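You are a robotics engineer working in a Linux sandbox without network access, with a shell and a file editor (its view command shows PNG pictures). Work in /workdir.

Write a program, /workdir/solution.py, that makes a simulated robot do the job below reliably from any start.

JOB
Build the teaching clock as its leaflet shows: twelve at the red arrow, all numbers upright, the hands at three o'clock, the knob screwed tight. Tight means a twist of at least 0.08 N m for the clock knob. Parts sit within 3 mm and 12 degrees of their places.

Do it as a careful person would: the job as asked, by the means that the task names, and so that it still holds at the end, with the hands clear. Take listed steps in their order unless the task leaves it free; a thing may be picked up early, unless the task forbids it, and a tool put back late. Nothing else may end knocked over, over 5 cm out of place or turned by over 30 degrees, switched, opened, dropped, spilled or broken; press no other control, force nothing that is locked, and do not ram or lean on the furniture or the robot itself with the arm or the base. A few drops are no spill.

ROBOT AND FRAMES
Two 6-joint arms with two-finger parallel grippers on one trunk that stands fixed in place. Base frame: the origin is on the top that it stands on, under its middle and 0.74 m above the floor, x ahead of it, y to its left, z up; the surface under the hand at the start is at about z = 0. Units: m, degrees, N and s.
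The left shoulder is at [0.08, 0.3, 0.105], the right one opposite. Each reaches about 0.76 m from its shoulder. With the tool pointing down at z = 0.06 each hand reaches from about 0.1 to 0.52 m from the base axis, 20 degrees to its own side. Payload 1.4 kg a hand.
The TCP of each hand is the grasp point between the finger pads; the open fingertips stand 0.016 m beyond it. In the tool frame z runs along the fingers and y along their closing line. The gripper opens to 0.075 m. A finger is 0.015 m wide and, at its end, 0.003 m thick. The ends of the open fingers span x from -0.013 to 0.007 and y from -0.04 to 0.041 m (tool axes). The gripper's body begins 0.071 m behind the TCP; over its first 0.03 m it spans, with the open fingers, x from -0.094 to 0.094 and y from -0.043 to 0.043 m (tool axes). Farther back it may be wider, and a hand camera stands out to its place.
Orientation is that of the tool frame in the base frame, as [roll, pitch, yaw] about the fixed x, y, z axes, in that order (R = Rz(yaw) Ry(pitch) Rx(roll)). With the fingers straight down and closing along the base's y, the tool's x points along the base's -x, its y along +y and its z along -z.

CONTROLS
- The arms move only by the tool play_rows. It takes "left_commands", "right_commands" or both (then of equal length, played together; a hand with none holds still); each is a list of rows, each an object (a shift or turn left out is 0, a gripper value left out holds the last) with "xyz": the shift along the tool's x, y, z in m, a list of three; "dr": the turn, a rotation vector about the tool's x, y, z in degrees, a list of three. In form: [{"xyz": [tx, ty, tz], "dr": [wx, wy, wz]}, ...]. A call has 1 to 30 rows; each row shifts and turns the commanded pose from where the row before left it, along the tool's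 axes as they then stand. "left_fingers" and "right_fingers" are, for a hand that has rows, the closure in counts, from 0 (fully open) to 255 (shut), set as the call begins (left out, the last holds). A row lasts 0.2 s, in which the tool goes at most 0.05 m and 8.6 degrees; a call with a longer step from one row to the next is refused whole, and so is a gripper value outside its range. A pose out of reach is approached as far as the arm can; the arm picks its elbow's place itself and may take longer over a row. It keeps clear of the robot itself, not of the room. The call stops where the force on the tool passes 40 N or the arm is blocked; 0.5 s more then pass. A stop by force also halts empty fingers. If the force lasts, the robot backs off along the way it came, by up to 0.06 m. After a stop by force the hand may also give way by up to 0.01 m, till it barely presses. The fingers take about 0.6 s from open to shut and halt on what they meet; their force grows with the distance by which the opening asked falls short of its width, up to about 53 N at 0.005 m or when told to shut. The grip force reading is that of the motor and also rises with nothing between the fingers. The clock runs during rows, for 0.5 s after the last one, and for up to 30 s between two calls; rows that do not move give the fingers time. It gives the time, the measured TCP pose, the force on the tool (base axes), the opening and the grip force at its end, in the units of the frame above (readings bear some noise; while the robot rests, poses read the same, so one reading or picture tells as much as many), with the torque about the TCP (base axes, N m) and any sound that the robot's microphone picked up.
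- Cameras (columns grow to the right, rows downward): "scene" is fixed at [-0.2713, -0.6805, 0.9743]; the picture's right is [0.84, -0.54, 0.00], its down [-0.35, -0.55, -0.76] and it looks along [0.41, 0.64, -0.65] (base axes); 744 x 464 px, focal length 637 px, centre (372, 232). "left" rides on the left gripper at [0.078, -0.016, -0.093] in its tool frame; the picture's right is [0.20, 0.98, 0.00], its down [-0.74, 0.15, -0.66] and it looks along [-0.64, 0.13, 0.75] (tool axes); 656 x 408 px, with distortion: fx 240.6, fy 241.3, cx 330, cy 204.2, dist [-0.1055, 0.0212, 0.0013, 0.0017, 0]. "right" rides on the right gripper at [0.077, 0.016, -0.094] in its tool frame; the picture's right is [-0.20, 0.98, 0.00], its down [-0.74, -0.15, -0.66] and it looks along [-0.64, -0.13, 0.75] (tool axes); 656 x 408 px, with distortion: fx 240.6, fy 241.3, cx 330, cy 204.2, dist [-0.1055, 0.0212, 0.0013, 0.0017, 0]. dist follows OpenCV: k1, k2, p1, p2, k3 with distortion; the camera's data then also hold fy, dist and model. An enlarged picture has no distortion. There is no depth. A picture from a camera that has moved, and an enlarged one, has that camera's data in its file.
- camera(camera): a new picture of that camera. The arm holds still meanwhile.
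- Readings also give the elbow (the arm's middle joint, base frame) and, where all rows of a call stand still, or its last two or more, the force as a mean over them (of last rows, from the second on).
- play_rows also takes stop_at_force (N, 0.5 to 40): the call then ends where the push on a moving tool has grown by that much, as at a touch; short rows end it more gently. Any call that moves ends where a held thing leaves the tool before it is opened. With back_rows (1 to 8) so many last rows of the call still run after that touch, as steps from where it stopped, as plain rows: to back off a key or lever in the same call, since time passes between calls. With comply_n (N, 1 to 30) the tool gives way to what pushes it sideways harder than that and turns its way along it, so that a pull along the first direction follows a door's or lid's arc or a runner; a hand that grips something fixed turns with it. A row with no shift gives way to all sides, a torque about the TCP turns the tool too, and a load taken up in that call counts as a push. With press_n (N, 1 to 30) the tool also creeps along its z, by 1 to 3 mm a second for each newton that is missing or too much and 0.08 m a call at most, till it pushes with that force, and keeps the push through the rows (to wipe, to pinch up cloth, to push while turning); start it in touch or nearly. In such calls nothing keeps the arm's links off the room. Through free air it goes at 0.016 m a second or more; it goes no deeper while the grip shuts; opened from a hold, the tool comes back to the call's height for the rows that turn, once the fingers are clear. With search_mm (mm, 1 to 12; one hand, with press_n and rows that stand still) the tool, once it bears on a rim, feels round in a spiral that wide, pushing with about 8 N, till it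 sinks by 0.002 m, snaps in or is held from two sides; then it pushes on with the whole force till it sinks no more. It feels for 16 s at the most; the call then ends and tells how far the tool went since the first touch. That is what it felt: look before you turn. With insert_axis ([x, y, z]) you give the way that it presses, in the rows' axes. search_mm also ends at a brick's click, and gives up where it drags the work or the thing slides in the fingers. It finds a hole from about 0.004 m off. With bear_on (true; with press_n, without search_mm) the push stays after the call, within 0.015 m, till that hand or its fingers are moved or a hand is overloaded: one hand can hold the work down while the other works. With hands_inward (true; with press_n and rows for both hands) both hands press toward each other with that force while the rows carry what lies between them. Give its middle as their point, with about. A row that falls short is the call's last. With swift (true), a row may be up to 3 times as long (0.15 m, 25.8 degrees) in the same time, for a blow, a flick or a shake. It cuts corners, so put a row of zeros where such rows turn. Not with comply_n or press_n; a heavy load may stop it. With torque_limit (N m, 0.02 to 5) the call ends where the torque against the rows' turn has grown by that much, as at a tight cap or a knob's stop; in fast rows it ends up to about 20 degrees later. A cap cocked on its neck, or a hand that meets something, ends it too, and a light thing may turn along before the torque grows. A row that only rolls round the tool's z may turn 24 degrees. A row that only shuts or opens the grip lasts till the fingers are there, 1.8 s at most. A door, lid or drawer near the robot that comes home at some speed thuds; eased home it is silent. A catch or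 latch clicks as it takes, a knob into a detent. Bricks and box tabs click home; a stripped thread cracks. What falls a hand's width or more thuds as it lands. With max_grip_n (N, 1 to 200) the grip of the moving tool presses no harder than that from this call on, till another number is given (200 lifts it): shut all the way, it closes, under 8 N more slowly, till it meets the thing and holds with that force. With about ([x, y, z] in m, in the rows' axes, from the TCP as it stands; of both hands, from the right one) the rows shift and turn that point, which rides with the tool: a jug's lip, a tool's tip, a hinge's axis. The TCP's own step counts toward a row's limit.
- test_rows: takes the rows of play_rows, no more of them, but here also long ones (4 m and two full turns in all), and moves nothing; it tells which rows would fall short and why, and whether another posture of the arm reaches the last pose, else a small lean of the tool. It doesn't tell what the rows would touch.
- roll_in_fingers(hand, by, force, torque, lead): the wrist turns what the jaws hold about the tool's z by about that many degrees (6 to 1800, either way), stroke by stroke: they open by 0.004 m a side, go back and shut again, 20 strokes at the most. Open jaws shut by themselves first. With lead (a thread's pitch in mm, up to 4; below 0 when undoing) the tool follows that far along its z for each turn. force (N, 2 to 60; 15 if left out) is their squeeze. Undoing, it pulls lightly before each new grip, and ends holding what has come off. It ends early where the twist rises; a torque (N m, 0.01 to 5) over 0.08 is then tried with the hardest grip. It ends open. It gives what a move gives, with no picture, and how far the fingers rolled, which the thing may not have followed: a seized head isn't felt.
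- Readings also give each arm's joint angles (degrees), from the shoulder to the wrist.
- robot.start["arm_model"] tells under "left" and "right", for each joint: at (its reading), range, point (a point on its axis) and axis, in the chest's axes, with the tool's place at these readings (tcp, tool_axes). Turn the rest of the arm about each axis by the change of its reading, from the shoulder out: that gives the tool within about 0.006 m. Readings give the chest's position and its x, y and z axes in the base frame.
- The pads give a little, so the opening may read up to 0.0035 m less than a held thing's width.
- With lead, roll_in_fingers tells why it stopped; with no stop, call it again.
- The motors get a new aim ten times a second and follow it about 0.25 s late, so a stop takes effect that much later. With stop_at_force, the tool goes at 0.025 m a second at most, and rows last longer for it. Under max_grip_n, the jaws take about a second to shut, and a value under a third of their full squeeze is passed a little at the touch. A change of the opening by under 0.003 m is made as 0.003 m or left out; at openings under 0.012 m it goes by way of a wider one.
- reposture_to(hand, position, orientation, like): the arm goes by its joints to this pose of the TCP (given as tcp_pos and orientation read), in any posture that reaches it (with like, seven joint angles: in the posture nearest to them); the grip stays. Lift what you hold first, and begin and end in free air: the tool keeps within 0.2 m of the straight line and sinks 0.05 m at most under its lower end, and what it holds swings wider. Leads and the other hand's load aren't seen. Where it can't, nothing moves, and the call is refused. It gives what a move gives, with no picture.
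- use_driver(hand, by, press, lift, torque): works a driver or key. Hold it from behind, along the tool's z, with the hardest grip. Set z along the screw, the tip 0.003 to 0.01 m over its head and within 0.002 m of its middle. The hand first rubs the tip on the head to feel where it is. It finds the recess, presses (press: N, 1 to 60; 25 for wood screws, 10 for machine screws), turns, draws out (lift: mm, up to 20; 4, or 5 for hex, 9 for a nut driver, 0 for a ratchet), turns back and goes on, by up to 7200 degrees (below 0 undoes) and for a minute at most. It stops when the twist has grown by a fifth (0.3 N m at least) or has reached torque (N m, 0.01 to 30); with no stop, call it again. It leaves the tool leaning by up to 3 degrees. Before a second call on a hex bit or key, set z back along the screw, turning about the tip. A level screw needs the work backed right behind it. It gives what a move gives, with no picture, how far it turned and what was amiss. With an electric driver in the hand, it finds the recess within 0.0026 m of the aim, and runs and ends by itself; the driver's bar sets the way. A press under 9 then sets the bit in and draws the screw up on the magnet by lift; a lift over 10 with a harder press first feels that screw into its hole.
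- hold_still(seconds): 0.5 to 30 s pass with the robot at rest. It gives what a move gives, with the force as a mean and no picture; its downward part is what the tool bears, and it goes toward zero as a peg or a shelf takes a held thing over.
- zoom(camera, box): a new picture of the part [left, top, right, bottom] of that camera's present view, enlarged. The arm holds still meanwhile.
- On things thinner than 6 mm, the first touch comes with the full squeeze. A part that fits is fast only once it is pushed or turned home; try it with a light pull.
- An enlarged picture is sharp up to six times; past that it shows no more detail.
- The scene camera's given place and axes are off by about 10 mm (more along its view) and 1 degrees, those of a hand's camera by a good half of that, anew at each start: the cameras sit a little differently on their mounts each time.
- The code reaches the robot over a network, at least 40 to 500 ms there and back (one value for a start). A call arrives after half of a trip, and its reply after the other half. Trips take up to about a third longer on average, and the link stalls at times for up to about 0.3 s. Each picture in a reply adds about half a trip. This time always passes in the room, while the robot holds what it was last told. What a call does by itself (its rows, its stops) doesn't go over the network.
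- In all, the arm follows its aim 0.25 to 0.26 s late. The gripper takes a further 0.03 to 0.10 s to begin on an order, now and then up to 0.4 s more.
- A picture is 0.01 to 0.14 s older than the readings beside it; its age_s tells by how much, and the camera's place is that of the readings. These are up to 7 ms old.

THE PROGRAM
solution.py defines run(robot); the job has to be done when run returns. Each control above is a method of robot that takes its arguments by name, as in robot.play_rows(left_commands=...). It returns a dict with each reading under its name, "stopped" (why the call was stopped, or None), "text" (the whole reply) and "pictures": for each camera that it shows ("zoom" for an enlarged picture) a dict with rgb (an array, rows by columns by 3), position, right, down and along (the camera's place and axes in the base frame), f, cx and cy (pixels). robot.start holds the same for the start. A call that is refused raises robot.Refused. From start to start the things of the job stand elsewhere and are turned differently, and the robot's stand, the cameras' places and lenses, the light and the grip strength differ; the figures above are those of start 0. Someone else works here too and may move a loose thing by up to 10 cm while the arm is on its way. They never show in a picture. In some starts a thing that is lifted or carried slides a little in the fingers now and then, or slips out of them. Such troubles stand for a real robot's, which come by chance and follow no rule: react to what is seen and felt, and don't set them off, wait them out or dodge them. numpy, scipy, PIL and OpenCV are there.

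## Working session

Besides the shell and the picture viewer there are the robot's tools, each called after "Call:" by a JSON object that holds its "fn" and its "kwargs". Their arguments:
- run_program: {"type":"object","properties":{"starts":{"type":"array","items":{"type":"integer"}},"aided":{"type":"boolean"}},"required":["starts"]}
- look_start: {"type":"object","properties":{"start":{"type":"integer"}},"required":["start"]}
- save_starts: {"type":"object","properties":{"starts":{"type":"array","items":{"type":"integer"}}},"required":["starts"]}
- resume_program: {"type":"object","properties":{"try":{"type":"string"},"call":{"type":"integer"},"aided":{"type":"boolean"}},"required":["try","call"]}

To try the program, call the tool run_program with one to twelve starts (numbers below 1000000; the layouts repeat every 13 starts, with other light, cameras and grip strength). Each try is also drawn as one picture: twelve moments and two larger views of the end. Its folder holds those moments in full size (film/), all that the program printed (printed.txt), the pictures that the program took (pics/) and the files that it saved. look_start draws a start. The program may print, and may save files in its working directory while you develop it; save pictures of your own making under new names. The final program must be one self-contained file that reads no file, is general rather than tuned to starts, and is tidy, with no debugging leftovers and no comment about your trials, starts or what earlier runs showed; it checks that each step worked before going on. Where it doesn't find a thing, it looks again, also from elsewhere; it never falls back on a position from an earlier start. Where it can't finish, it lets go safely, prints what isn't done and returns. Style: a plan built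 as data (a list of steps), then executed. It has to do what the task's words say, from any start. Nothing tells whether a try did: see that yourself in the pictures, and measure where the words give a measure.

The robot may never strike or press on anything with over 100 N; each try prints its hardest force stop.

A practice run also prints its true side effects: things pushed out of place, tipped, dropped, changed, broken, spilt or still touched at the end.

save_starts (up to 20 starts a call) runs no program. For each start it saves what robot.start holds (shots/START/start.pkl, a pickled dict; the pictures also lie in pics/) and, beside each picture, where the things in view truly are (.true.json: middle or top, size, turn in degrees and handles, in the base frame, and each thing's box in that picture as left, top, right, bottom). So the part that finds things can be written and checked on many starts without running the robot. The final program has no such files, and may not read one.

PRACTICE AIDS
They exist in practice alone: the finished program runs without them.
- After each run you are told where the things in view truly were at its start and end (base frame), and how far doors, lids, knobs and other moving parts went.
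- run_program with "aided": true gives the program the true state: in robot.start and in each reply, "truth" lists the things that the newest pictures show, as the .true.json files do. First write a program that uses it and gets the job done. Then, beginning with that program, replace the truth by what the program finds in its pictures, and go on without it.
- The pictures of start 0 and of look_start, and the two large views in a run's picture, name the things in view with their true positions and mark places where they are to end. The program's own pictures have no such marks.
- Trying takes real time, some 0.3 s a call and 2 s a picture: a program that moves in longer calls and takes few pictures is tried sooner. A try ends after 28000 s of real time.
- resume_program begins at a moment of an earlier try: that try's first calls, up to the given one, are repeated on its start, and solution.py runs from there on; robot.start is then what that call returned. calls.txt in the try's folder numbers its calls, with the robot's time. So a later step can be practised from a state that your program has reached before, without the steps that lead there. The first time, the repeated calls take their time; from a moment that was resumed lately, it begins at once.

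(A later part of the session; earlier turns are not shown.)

```bash
cd /workdir && wc -l src/*.py && ls runs | tail -8 && cat src/85_skills.py
```

```text
   155 src/10_geometry.py
    67 src/15_body.py
    62 src/20_kit.py
    62 src/21_numerals.py
   281 src/30_vision.py
    82 src/32_fingers.py
   132 src/34_parts.py
   107 src/40_calibration.py
   159 src/50_room.py
   255 src/55_finding.py
   243 src/60_hand.py
    99 src/65_planner.py
   120 src/70_grips.py
   197 src/80_job.py
   247 src/82_survey.py
   485 src/85_skills.py
    59 src/90_plan.py
  2812 total
031_start3
032_start3
033_start0
033_start22
033_start3
033_start4
034_start22
034_start4


# ---------------------------------------------------------------------------
# Handling the parts
# ---------------------------------------------------------------------------

HARDEST_GRIP = 200
RELAY_COST, RAKE_COST, AWKWARD = 2.2, 4.0, 8.0
PUSH_LENGTH, PUSH_GAP = 0.05, 0.014
RAKE_LEAN = 42 * RAD


class Stroke(NamedTuple):
    cost: float
    pose: np.ndarray  # of the tool, behind the part
    direction: np.ndarray
    aside: float  # how far along the part's length it is pushed


class Handler(Surveyor):
    def grip_costs(self, hand, shape, T, grips, play):
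        """How awkward each grip is on the part at T, with the fingers that much wider than the part."""
        poses = T[..., None, :, :] @ np.array([grip.pose for grip in grips])
        widths = np.round([grip.width for grip in grips], 3)
        cost = np.zeros(poses.shape[:-2]) + [grip.cost for grip in grips]
        for width in set(widths):
            space = self.space(hand, width + play, [shape])
            cost[..., widths == width] += posture_cost(space, poses[..., widths == width, :, :], self.shunned)
        return cost

    def seat_costs(self, hand, shape, grips):
        cost = self.grip_costs(hand, shape, self.board @ shape.seat, grips, RELEASE_PLAY)
        return np.resize(cost.reshape(-1, len(LEANS)).min(0), len(cost)) if shape is KNOB else cost

    def is_awkward(self, shape):
        """Finds the part, and tells whether it lies where it is hard to grip."""
        self.search([shape], 7)
        if shape not in self.loose:
            raise Trouble(f"the {shape.name} is not found")
        T = levelled(self.loose[shape])
        grips = grips_of(shape, T)
        return not grips or all(self.grip_costs(hand, shape, T, grips, GRIP_PLAY).min() + len(self.shunned) > AWKWARD
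                                for hand in self.hands)

    def bring_near(self, shape, rakes=POINTERS):
        """Moves a part that is hard to grip to a better place, with the fingers or with one of the rakes."""
        for number in range(10):
            if shape in self.seated or not self.is_awkward(shape):
                return
            if number == 0:
                self.inspect(shape)
                continue
            slides = self.slides(shape)
            tools = [(rake, inv(grip_at(np.zeros(2), np.pi / 2, RAKE_LEAN, 0.001)))
                     for rake in rakes if rake is not shape and rake in self.loose and not self.is_awkward(rake)]
            options = [(stroke.cost + RAKE_COST * bool(tool), hand, tool, stroke) for hand in self.hands
                       for tool in [None, *tools] for stroke in self.strokes(hand, shape, slides, tool)]
            if not options:
                return
            _, hand, tool, stroke = min(options, key=lambda option: option[0])
            if tool:
                self.rake(hand, shape, tool[0])
            else:
                self.push(hand, shape, stroke)

    def rake(self, hand, shape, rake):
        """Takes a clock hand by its hub, draws the part nearer with its blade, and puts it down again."""
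        self.fetch(rake, lambda taker, _, grips: np.where(rake_grips(grips) & (taker is hand), 0, np.inf))
        for _ in range(6):
            strokes = self.is_awkward(shape) and list(self.strokes(hand, shape, self.slides(shape), hand.load))
            if not strokes:
                break
            self.push(hand, shape, min(strokes, key=lambda stroke: stroke.cost))
        self.put_down(hand)

    def fetch(self, shape, use_costs=None):
        """Takes the part in a grip that suits its use, which is to be seated unless told; gives the hand."""
        relayed = False
        for _ in range(10):
            self.bring_near(shape, [] if use_costs else POINTERS)
            if shape not in self.loose:
                continue
            T = levelled(self.loose[shape])
            grips = grips_of(shape, T)
            choices = [(hand, grip) for hand in self.hands for grip in grips]
            take = use = np.full(max(len(choices), 1), np.inf)
            if grips:
                take = np.concatenate([self.grip_costs(hand, shape, T, grips, GRIP_PLAY) for hand in self.hands])
            if grips and is_upright(T):
                use = np.concatenate([(use_costs or self.seat_costs)(hand, shape, grips) for hand in self.hands])
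            if np.isinf(take.min()):
                raise Trouble(f"the {shape.name} is out of reach")
            if (take + use).min() < take.min() + use.min() + (20 if relayed else RELAY_COST + 4 * bool(use_costs)):
                hand, grip = choices[(take + use).argmin()]
                if self.pick(hand, shape, grip):
                    return hand
            else:
                tilts = np.array([best_leans(inv(grip.pose))[1][0] for _, grip in choices])
                hand, grip = choices[(take + 12 * tilts).argmin()]
                if self.pick(hand, shape, grip):
                    self.put_down(hand, use_costs)
                    relayed = True
        raise Trouble(f"the {shape.name} can't be taken")

    def inspect(self, shape):
        """Looks at a part and at what is round it from near by."""
        points = cube(apply(self.loose[shape], shape.middle), shape.radius + 0.04)
        hand = self.watch(points, 0.2)
        self.look(hand)
        self.see_part(self.snap(hand, points), shape)

    def sight_part(self, hand, shape, margin):
        """Looks at a loose part from over it; tells whether it lies about as was thought."""
        before = self.loose[shape]
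        view = self.snap(hand, cube(apply(before, shape.middle), shape.radius + margin))
        if not self.see_part(view, shape):
            return False
        if margin > 0.02:
            self.identify(view, [colour for colour in BLOCK_COLOURS[:6] if colour != shape.colour], enlarge=False)
        if shape is KNOB:
            self.loose[shape] = flat(*self.loose[shape][:2, 3], yaw_of(before), self.loose[shape][2, 3])
        change = step_of(inv(before) @ self.loose[shape])
        return norm(change[:2]) < 0.025 and norm(change[3:]) < 20 * RAD

    def pick(self, hand, shape, grip):
        """Takes the part up; tells whether it was there to be taken in that way."""
        def goal():
            return levelled(self.loose[shape]) @ grip.pose

        top = apply(self.loose[shape], shape.corners)[:, 2].max()
        hover = shifted(goal(), dz=max(HOVER, top + 0.02 - goal()[2, 3] + FINGER_END))
        self.go(hand, hand.solve(hover), min(grip.width + 0.03, FULL_OPENING), hand.solve(goal()))
        hand.wait(4)
        if not self.sight_part(hand, shape, 0.035):
            return False
        if not np.isfinite(self.grip_costs(hand, shape, levelled(self.loose[shape]), [grip], GRIP_PLAY)[0]):
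            return False
        self.shunned.append((hand.name, hand.solve(goal())))
        hand.reach(shifted(goal(), dz=top + 0.008 - goal()[2, 3] + FINGER_END), 0.003, opening=grip.width + GRIP_PLAY)
        if not self.sight_part(hand, shape, 0.01):
            hand.rise(0.015)
            return False
        hand.reach(goal(), 0.002, pace=0.2)
        hand.wait(4, opening=0.0, max_grip_n=HARDEST_GRIP)
        if abs(hand.opening - grip.width + 0.001) > 0.004:
            raise Trouble(f"the fingers missed the {shape.name}")
        self.shunned.pop()
        lifted = shifted(goal(), dz=HOVER)
        held = inv(hand.pose) @ self.loose.pop(shape)
        hand.load = shape, shifted(held, dy=-apply(held, shape.middle * (shape in BLOCKS))[1])
        self.see_load(self.snap(hand, cube(apply(hand.pose @ held, shape.middle), shape.radius + 0.008)), hand, fresh=True)
        hand.reach(lifted, 0.005)
        return True

    def elbow_room(self, shape, points):
        """How far the part would be from everything else, with its middle at these points of the table."""
        spheres = lift(lift(points, 0.0), shape.radius)
        sides = [solid[1:][np.arange(FACES + 1) % FACES] for solid in self.solids([shape])]
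        return np.min([solid_gaps(spheres, sides), self.room.gaps(spheres), gaps(spheres, FEET_BALLS)], 0)

    def free_spots(self, shape):
        """Places on the table, well within its edges, where there is room for the part and the fingers."""
        points = MAP[::3, ::3][(self.room.inland & (norm(MAP - self.board[:2, 3]) < 0.38))[::3, ::3]]
        return points[self.elbow_room(shape, points) > 0.025]

    def retake_costs(self, shape, poses, use_costs):
        """How awkward it would be to take the part from these poses in one of the best grips for its use."""
        grips = grips_of(shape)
        cost = np.full(len(poses), 30.0)
        for hand in self.hands:
            use = use_costs(hand, shape, grips)
            for k in np.argsort(use)[:3]:
                space = self.space(hand, grips[k].width + GRIP_PLAY)
                cost = np.minimum(cost, use[k] + posture_cost(space, poses @ grips[k].pose))
        return cost

    def put_down(self, hand, use_costs=None):
        """Sets the held part on the table, as upright as can be, where it is easy to take again."""
        shape, held = hand.load
        self.see_load(self.snap(hand, cube(apply(hand.pose @ held, shape.middle), shape.radius + 0.02)), hand)
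        held = hand.load[1]
        spots = self.free_spots(shape)
        places = np.array([flat(*spot, yaw) for spot in spots for yaw in np.arange(12) * 30 * RAD]).reshape(-1, 4, 4)
        for lean in best_leans(held)[0]:
            rest = tool_pose(np.zeros(3), 0.0, lean) @ held
            rest = shifted(rest, *-apply(rest, shape.middle)[:2], -apply(rest, shape.corners)[:, 2].min())
            space = self.space(hand, hand.opening + GRIP_PLAY)
            cost = posture_cost(space, places @ rest @ inv(held), self.shunned) + 2 * norm(places[:, :2, 3] - hand.pose[:2, 3])
            best = np.argsort(cost)[:min(np.isfinite(cost).sum(), 400)]
            if len(best):
                break
        else:
            raise Trouble(f"there is no place to put the {shape.name} down")
        cost = cost[best]
        if is_upright(rest):
            cost += self.retake_costs(shape, places[best] @ levelled(rest), use_costs or self.seat_costs)
        place = places[best[cost.argmin()]] @ rest
        goal = shifted(place @ inv(held), dz=0.001)
        self.go(hand, hand.solve(shifted(goal, dz=HOVER)), onward=hand.solve(goal))
        hand.glide([goal], 0.15, stop_at_force=18)
        self.let_go(hand)
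        if is_upright(place):
            self.note(shape, flat(*place[:2, 3], yaw_of(place)))
        else:
            self.lose(shape, place[:3, 3])

    def let_go(self, hand):
        hand.wait(3, opening=hand.opening + RELEASE_PLAY)
        hand.load = None
        hand.rise(HOVER)

    def slides(self, shape):
        """Directions in which the part can slide over free table to where it can be gripped, with their costs."""
        T = levelled(self.loose[shape])
        directions, lengths = lift(heading(np.arange(24) * 15 * RAD), 0.0), np.arange(31) * 0.01
        shifts = lengths[:, None, None] * directions
        places = (apply(T, shape.middle) + shifts)[..., :2]
        room = self.elbow_room(shape, places)
        good = (np.minimum.accumulate(room) > np.minimum(room[0], 0.005) - 0.003) & self.room.inland[cell_of(places)]
        good &= ((np.arange(len(lengths)) % 4 == 0) & (lengths > 0))[:, None]
        grips = grips_of(shape, T)
        grips = grips[::5 if len(grips) > 100 else 1]
        cost = np.full(good.shape, np.inf)
        if good.any() and grips:
            take = [self.grip_costs(hand, shape, frame(p=shifts[good]) @ T, grips, GRIP_PLAY) for hand in self.hands]
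            cost[good] = np.min(take, (0, 2)) + 25 * norm(shifts[good])
        return [(direction, least) for direction, least in zip(directions, cost.min(0)) if np.isfinite(least)]

    def behind(self, shape, direction, aside):
        """Where the pusher's end goes down to push the part in that direction, so far along its length."""
        T = self.loose[shape]
        pieces = [apply(T, piece) for piece in shape.pieces]
        line = apply(T, shape.middle + (0, aside, 0)) - np.arange(0.08, 0, -0.001)[:, None] * direction
        line[:, 2] = max(np.vstack(pieces)[:, 2].max() - 0.014, T[2, 3] * is_upright(T) + 0.003)
        return line[np.argmax(solid_gaps(lift(line, PUSH_GAP), [standing_solid(piece) for piece in pieces]) < 0)]

    def strokes(self, hand, shape, slides, load):
        """The best ways for the hand, shut or with that rake, to push the part along each of the slides."""
        held, opening = ([load[0]], np.ptp(load[0].corners[:, 0])) if load else ([], 0.0)
        spaces = [self.space(hand, opening, held + pushed, load) for pushed in ([], [shape])]
        toward = -SIDES[hand.name] * hand.turret_toward(self.loose[shape][:3, 3])
        attitudes = pushing_poses(self.random, toward, load, 6000)
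        for direction, slide_cost in sorted(slides, key=lambda slide: slide[1]):
            for aside in (0.0, 0.5 * shape.radius)[:1 + (shape in POINTERS)]:
                poses = frame(p=self.behind(shape, direction, aside)) @ attitudes
                q = hand.solve(poses)
                poses = poses[usable(q) & (q[:, 2] > MIN_BEND + 6 * RAD)][:150]
                cost = posture_cost(spaces[0], poses, self.shunned) + 3 * (1 + poses[:, 2, 2]) + 150 * aside
                poses, cost = poses[np.isfinite(cost)], cost[np.isfinite(cost)]
                cost += posture_cost(spaces[1], frame(p=PUSH_LENGTH * direction) @ poses, self.shunned)
                if np.isfinite(cost).any():
                    yield Stroke(slide_cost + cost.min(), poses[cost.argmin()], direction, aside)

    def push(self, hand, shape, stroke):
        """Pushes the part a little way over the table, and looks where it has got to."""
        before, planned = self.loose[shape], self.behind(shape, stroke.direction, stroke.aside)
        hand.wait(3, opening=0.0)
        self.go(hand, hand.solve(shifted(stroke.pose, dz=HOVER)), onward=hand.solve(stroke.pose))
        self.shunned.append((hand.name, hand.solve(stroke.pose)))
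        self.sight_part(hand, shape, 0.035)
        self.loose.setdefault(shape, before)
        start = shifted(stroke.pose, *self.behind(shape, stroke.direction, stroke.aside) - planned)
        if norm((start - stroke.pose)[:3, 3]) > 0.025:
            return
        hand.glide([shifted(start, dz=0.02), start], 0.1)
        hand.glide([shifted(start, *PUSH_LENGTH * stroke.direction)], 0.1)
        hand.glide([shifted(start, *(PUSH_LENGTH - 0.008) * stroke.direction + (0, 0, up)) for up in (0.004, HOVER)], 0.2)
        self.loose[shape] = shifted(self.loose[shape], *(PUSH_LENGTH - PUSH_GAP + 0.004) * stroke.direction)
        self.shunned.clear()
        self.sight_part(hand, shape, 0.05)

    def recover(self):
        """Leaves both hands empty and up off the table."""
        for hand in self.hands:
            if hand.load:
                hand.wait(2)
                if hand.opening < 0.006:
                    self.lose(hand.load[0], hand.pose[:3, 3])
                    hand.load = None
            if hand.pose[2, 3] < FINGER_END + POST_TOP:
                if hand.load:
                    hand.rise(HOVER)
                else:
                    self.let_go(hand)
            if hand.load:
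                self.put_down(hand)


# ---------------------------------------------------------------------------
# Building the clock
# ---------------------------------------------------------------------------

THREAD_PITCH, THREAD_LENGTH = 0.001, 0.003
KNOB_OPENING, LONGEST_STROKE = 0.036, 160 * RAD


class Builder(Handler):
    def sight_seat(self, hand, sunk=0.0):
        """Looks at the held part and the board; gives the part's pose in the board's frame."""
        for _ in range(2):
            shape, held = hand.load
            view = self.snap(hand, cube((hand.pose @ held)[:3, 3], 0.065))
            if not self.see_load(view, hand, sunk) and (hand.opening < 0.006 or not sunk):
                raise Trouble(f"the {shape.name} is not seen in the fingers")
            fit = self.see_board(view) or self.see_board(self.look(hand))
            if fit:
                return inv(fit.pose) @ hand.grip @ hand.load[1]
        return None

    def carried_to(self, hand, now, aim):
        """The tool's pose that takes the held part from now to aim, both in the board's frame."""
        return self.board @ aim @ inv(now) @ inv(self.board) @ hand.pose

    def turned_seat(self, hand):
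        """The held part's seat in the board's frame, the knob's turned to suit the arm."""
        shape, held = hand.load
        seats = np.array([shape.seat])
        if shape is KNOB:
            seats = np.array([shape.seat @ flat(0, 0, yaw, THREAD_LENGTH) for yaw in np.arange(24) * 15 * RAD])
        poses = self.board @ seats @ inv(held)
        cost = posture_cost(self.space(hand, hand.opening + 0.002), flat(0, 0, 0, 0.002) @ poses)
        if np.isinf(cost.min()):
            raise Trouble(f"the {shape.name} can't be seated as it is held")
        return seats[(cost + abs(np.nan_to_num(hand.solve(poses)[:, 5]))).argmin()]

    def align(self, hand, mouth):
        """Brings the held part to just over the mouth of its seat, by eye; gives the seat and the tool's pose."""
        now = None
        for _ in range(8):
            seat = self.turned_seat(hand)
            aim = shifted(seat, dz=mouth + 0.005 - seat[2, 3])
            miss = step_of(inv(aim) @ (inv(self.board) @ hand.pose @ hand.load[1] if now is None else now))
            if norm(miss[:2]) > 0.012 or norm(miss[3:]) > 35 * RAD:
                over = self.board @ shifted(seat, dz=max(mouth + 0.015, POST_TOP + 0.009) - seat[2, 3])
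                self.go(hand, hand.solve(over @ inv(hand.load[1])), onward=hand.solve(self.board @ aim @ inv(hand.load[1])))
            elif now is not None:
                if norm(miss[:2]) < 0.0025 and abs(miss[2]) < 0.003 and norm(miss[3:]) < 2 * RAD:
                    return seat, self.carried_to(hand, now, aim)
                hand.reach(self.carried_to(hand, now, aim), 0.003, pace=0.2)
            now = self.sight_seat(hand)
            if now is None:
                self.find_board()
        raise Trouble(f"the {hand.load[0].name} does not come over its place")

    def insert(self, hand):
        """Lowers the held part into its seat, feeling round for the way in if it meets a rim."""
        shape = hand.load[0]
        mouth = BOARD_TOP if shape in BLOCKS else POST_TOP

        def has_sunk():
            self.calibration.loosen_board(0.002, RAD)
            now = self.sight_seat(hand, mouth - seat[2, 3] + 0.001 if shape in BLOCKS else 1e-4)
            if now is None:
                raise Trouble("the board is not seen")
            miss = step_of(inv(seat) @ now)
            if shape in BLOCKS:
                return norm(miss[:2]) < 0.003 and miss[2] < 0.003 and norm(miss[3:]) < 7 * RAD
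            return norm(miss[:2]) < 0.006 and miss[2] < 0.003

        for attempt in range(3):
            seat, goal = self.align(hand, mouth)
            hand.glide([shifted(goal, dz=-0.002), shifted(goal, dz=seat[2, 3] - mouth - 0.0065)], 0.06, stop_at_force=18)
            for _ in range(2 if attempt or shape not in BLOCKS else 0):
                if has_sunk():
                    return
                hand.press(8, search_mm=5)
            if has_sunk():
                return
            hand.reach(goal, 0.003, pace=0.15)
        raise Trouble(f"the {shape.name} does not go into its place")

    def seat(self, shape):
        if shape in self.seated:
            return
        hand = self.fetch(shape)
        self.insert(hand)
        self.let_go(hand)
        self.seated.append(shape)
        self.check([shape], hand)

    def check(self, shapes=None, hand=None):
        """Makes sure that the parts sit in their places; those that don't count as loose again."""
        found = self.sight_seated(list(self.seated) if shapes is None else shapes, hand)
        astray = [shape for shape, offset in found.items() if not is_home(shape, offset)]
        for shape in astray:
            self.lose(shape, (self.board @ shape.seat)[:3, 3])
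        if astray:
            raise Trouble("out of place: " + ", ".join(shape.name for shape in astray))
        return found

    def orbit(self, hand, start, angle, pace, drop=0.0, **options):
        """Turns the tool, from start in the board's frame, about the post; tells why it stopped, if it did."""
        shares = np.linspace(0, 1, int(abs(angle) / (3 * RAD)) + 2)
        q = hand.solve(np.array([self.board @ flat(0, 0, share * angle, -share * drop) @ start for share in shares]))
        if not (joint_margin(q) > 0).all():
            raise Trouble(f"the {hand.name} arm has no room to turn")
        return hand.play(rows_through(np.concatenate([[hand.aim], forward(hand.name, q)]), pace), **options)

    def plan_strokes(self):
        """The hand, its grip on the knob, and the first and last yaw of the longest clockwise stroke."""
        yaws = -np.arange(144) * 5 * RAD
        options = []
        for hand in self.hands:
            space = self.space(hand, KNOB_OPENING, [KNOB])
            for lean in LEANS:
                poses = np.array([self.board @ KNOB.seat @ flat(0, 0, yaw) @ knob_grip(lean) for yaw in yaws[:72]])
                q, cost = hand.solve(poses), np.tile(posture_cost(space, poses, self.shunned), 2)
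                smooth = np.tile(abs(q - np.roll(q, 1, 0)).max(1) < 0.4, 2) & (cost < 3.5)
                for first in np.flatnonzero(cost[:72] < 3.5):
                    count = np.argmin(np.append(smooth[first + 1:][:round(LONGEST_STROKE / (5 * RAD))], False))
                    merit = count - 4 * cost[first:first + count + 1].mean() - abs(lean) / (2 * RAD) - hand.parked
                    options += [(merit, hand, knob_grip(lean), yaws[first], yaws[first + count])] * int(count >= 6)
        if not options:
            raise Trouble("no hand can turn the knob")
        return max(options, key=lambda option: option[0])[1:]

    def tighten(self):
        """Screws the knob down, stroke by stroke, until it resists three times running and is at its seat."""
        def pose(yaw):
            return KNOB.seat @ flat(0, 0, yaw, THREAD_LENGTH / 2) @ grip

        self.seat(KNOB)
        hand, grip, first, last = self.plan_strokes()
        start = self.board @ pose(first)
        self.go(hand, hand.solve(shifted(start, dz=0.025)), KNOB_OPENING + 0.01, hand.solve(start))
        yaw, total, stalls, firm = first, 0.0, 0, False
        while total < 4 * np.pi * THREAD_LENGTH / THREAD_PITCH and stalls < 3:
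            self.calibration.loosen_board(0.001, RAD)
            self.sight_board(hand, cube(apply(self.board, (0, 0, 0.04)), 0.06))
            hand.reach(self.board @ pose(yaw), 0.002, pace=0.2, opening=KNOB_OPENING)
            hand.wait(6, opening=0.0, max_grip_n=20 if firm else 15)
            if hand.opening < KNOB.radius:
                raise Trouble("the knob is not between the fingers")
            stroke = max(last - yaw, -45 * RAD) if firm else last - yaw
            firm = bool(self.orbit(hand, pose(yaw), stroke, 0.25 if firm else 0.7, -stroke / (2 * np.pi) * THREAD_PITCH,
                                   torque_limit=0.15 if firm else 0.1))
            turned = -stroke - wrap(yaw_of(inv(self.board) @ hand.pose @ inv(grip)) - yaw - stroke)
            yaw, total = yaw - turned, total + abs(turned)
            stalls = stalls + 1 if firm and turned < 15 * RAD else 0
            hand.wait(3, opening=KNOB_OPENING)
            if stalls < 3 and yaw - last < min(40 * RAD, first - last - 5 * RAD):
                self.orbit(hand, pose(yaw), first - yaw, 1.0)
                yaw = first
        hand.rise(HOVER)
        if self.check([KNOB], hand)[KNOB][2, 3] > THREAD_LENGTH / 2:
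            raise Trouble("the knob does not come down")

    def turn_pointer(self, shape, angle):
        """Takes the blade loosely between the fingers and turns it about the post by that angle."""
        point = np.array([0, 0.7 * shape.length])
        lowest = 0.003 if shape is HOUR_HAND else 0.001
        grips = [Grip(grip_at(point, yaw, lean, lowest), 0.015, (lean / (22 * RAD)) ** 2)
                 for yaw in (np.pi / 2, -np.pi / 2) for lean in LEANS]
        now = shape.seat @ flat(0, 0, -angle)
        cost = [sum(self.grip_costs(hand, shape, self.board @ T, grips, play) for T in (now, shape.seat) for play in (0, 0.014))
                for hand in self.hands]
        side, k = np.unravel_index(np.argmin(cost), np.shape(cost))
        if np.isinf(cost[side][k]):
            raise Trouble(f"no hand can turn the {shape.name}")
        hand, start = self.hands[side], now @ grips[k].pose
        self.go(hand, hand.solve(shifted(self.board @ start, dz=HOVER)), 0.029, hand.solve(self.board @ start))
        self.sight_board(hand, cube(apply(self.board, (0, 0, 0.04)), 0.07))
        hand.reach(self.board @ start, 0.002, pace=0.2)
        hand.wait(3, opening=0.015)
        self.orbit(hand, start, angle, 0.1)
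        hand.wait(3, opening=0.029)
        hand.rise(HOVER)
        self.calibration.loosen_board(0.002, 3 * RAD)

    def set_pointers(self):
        """Turns the hands to three o'clock where the knob has dragged them along."""
        for _ in range(4):
            found = self.sight_seated(POINTERS)
            if not all(is_home(shape, found[shape]) for shape in POINTERS):
                raise Trouble("the clock's hands are not seen on the post")
            shape = max(POINTERS, key=lambda pointer: abs(yaw_of(found[pointer])))
            if abs(yaw_of(found[shape])) < 6 * RAD:
                return
            self.turn_pointer(shape, -yaw_of(found[shape]))
            self.tighten()
        raise Trouble("the clock's hands do not stay at three o'clock")

    def withdraw(self):
        for hand in self.hands:
            self.park(hand)
```

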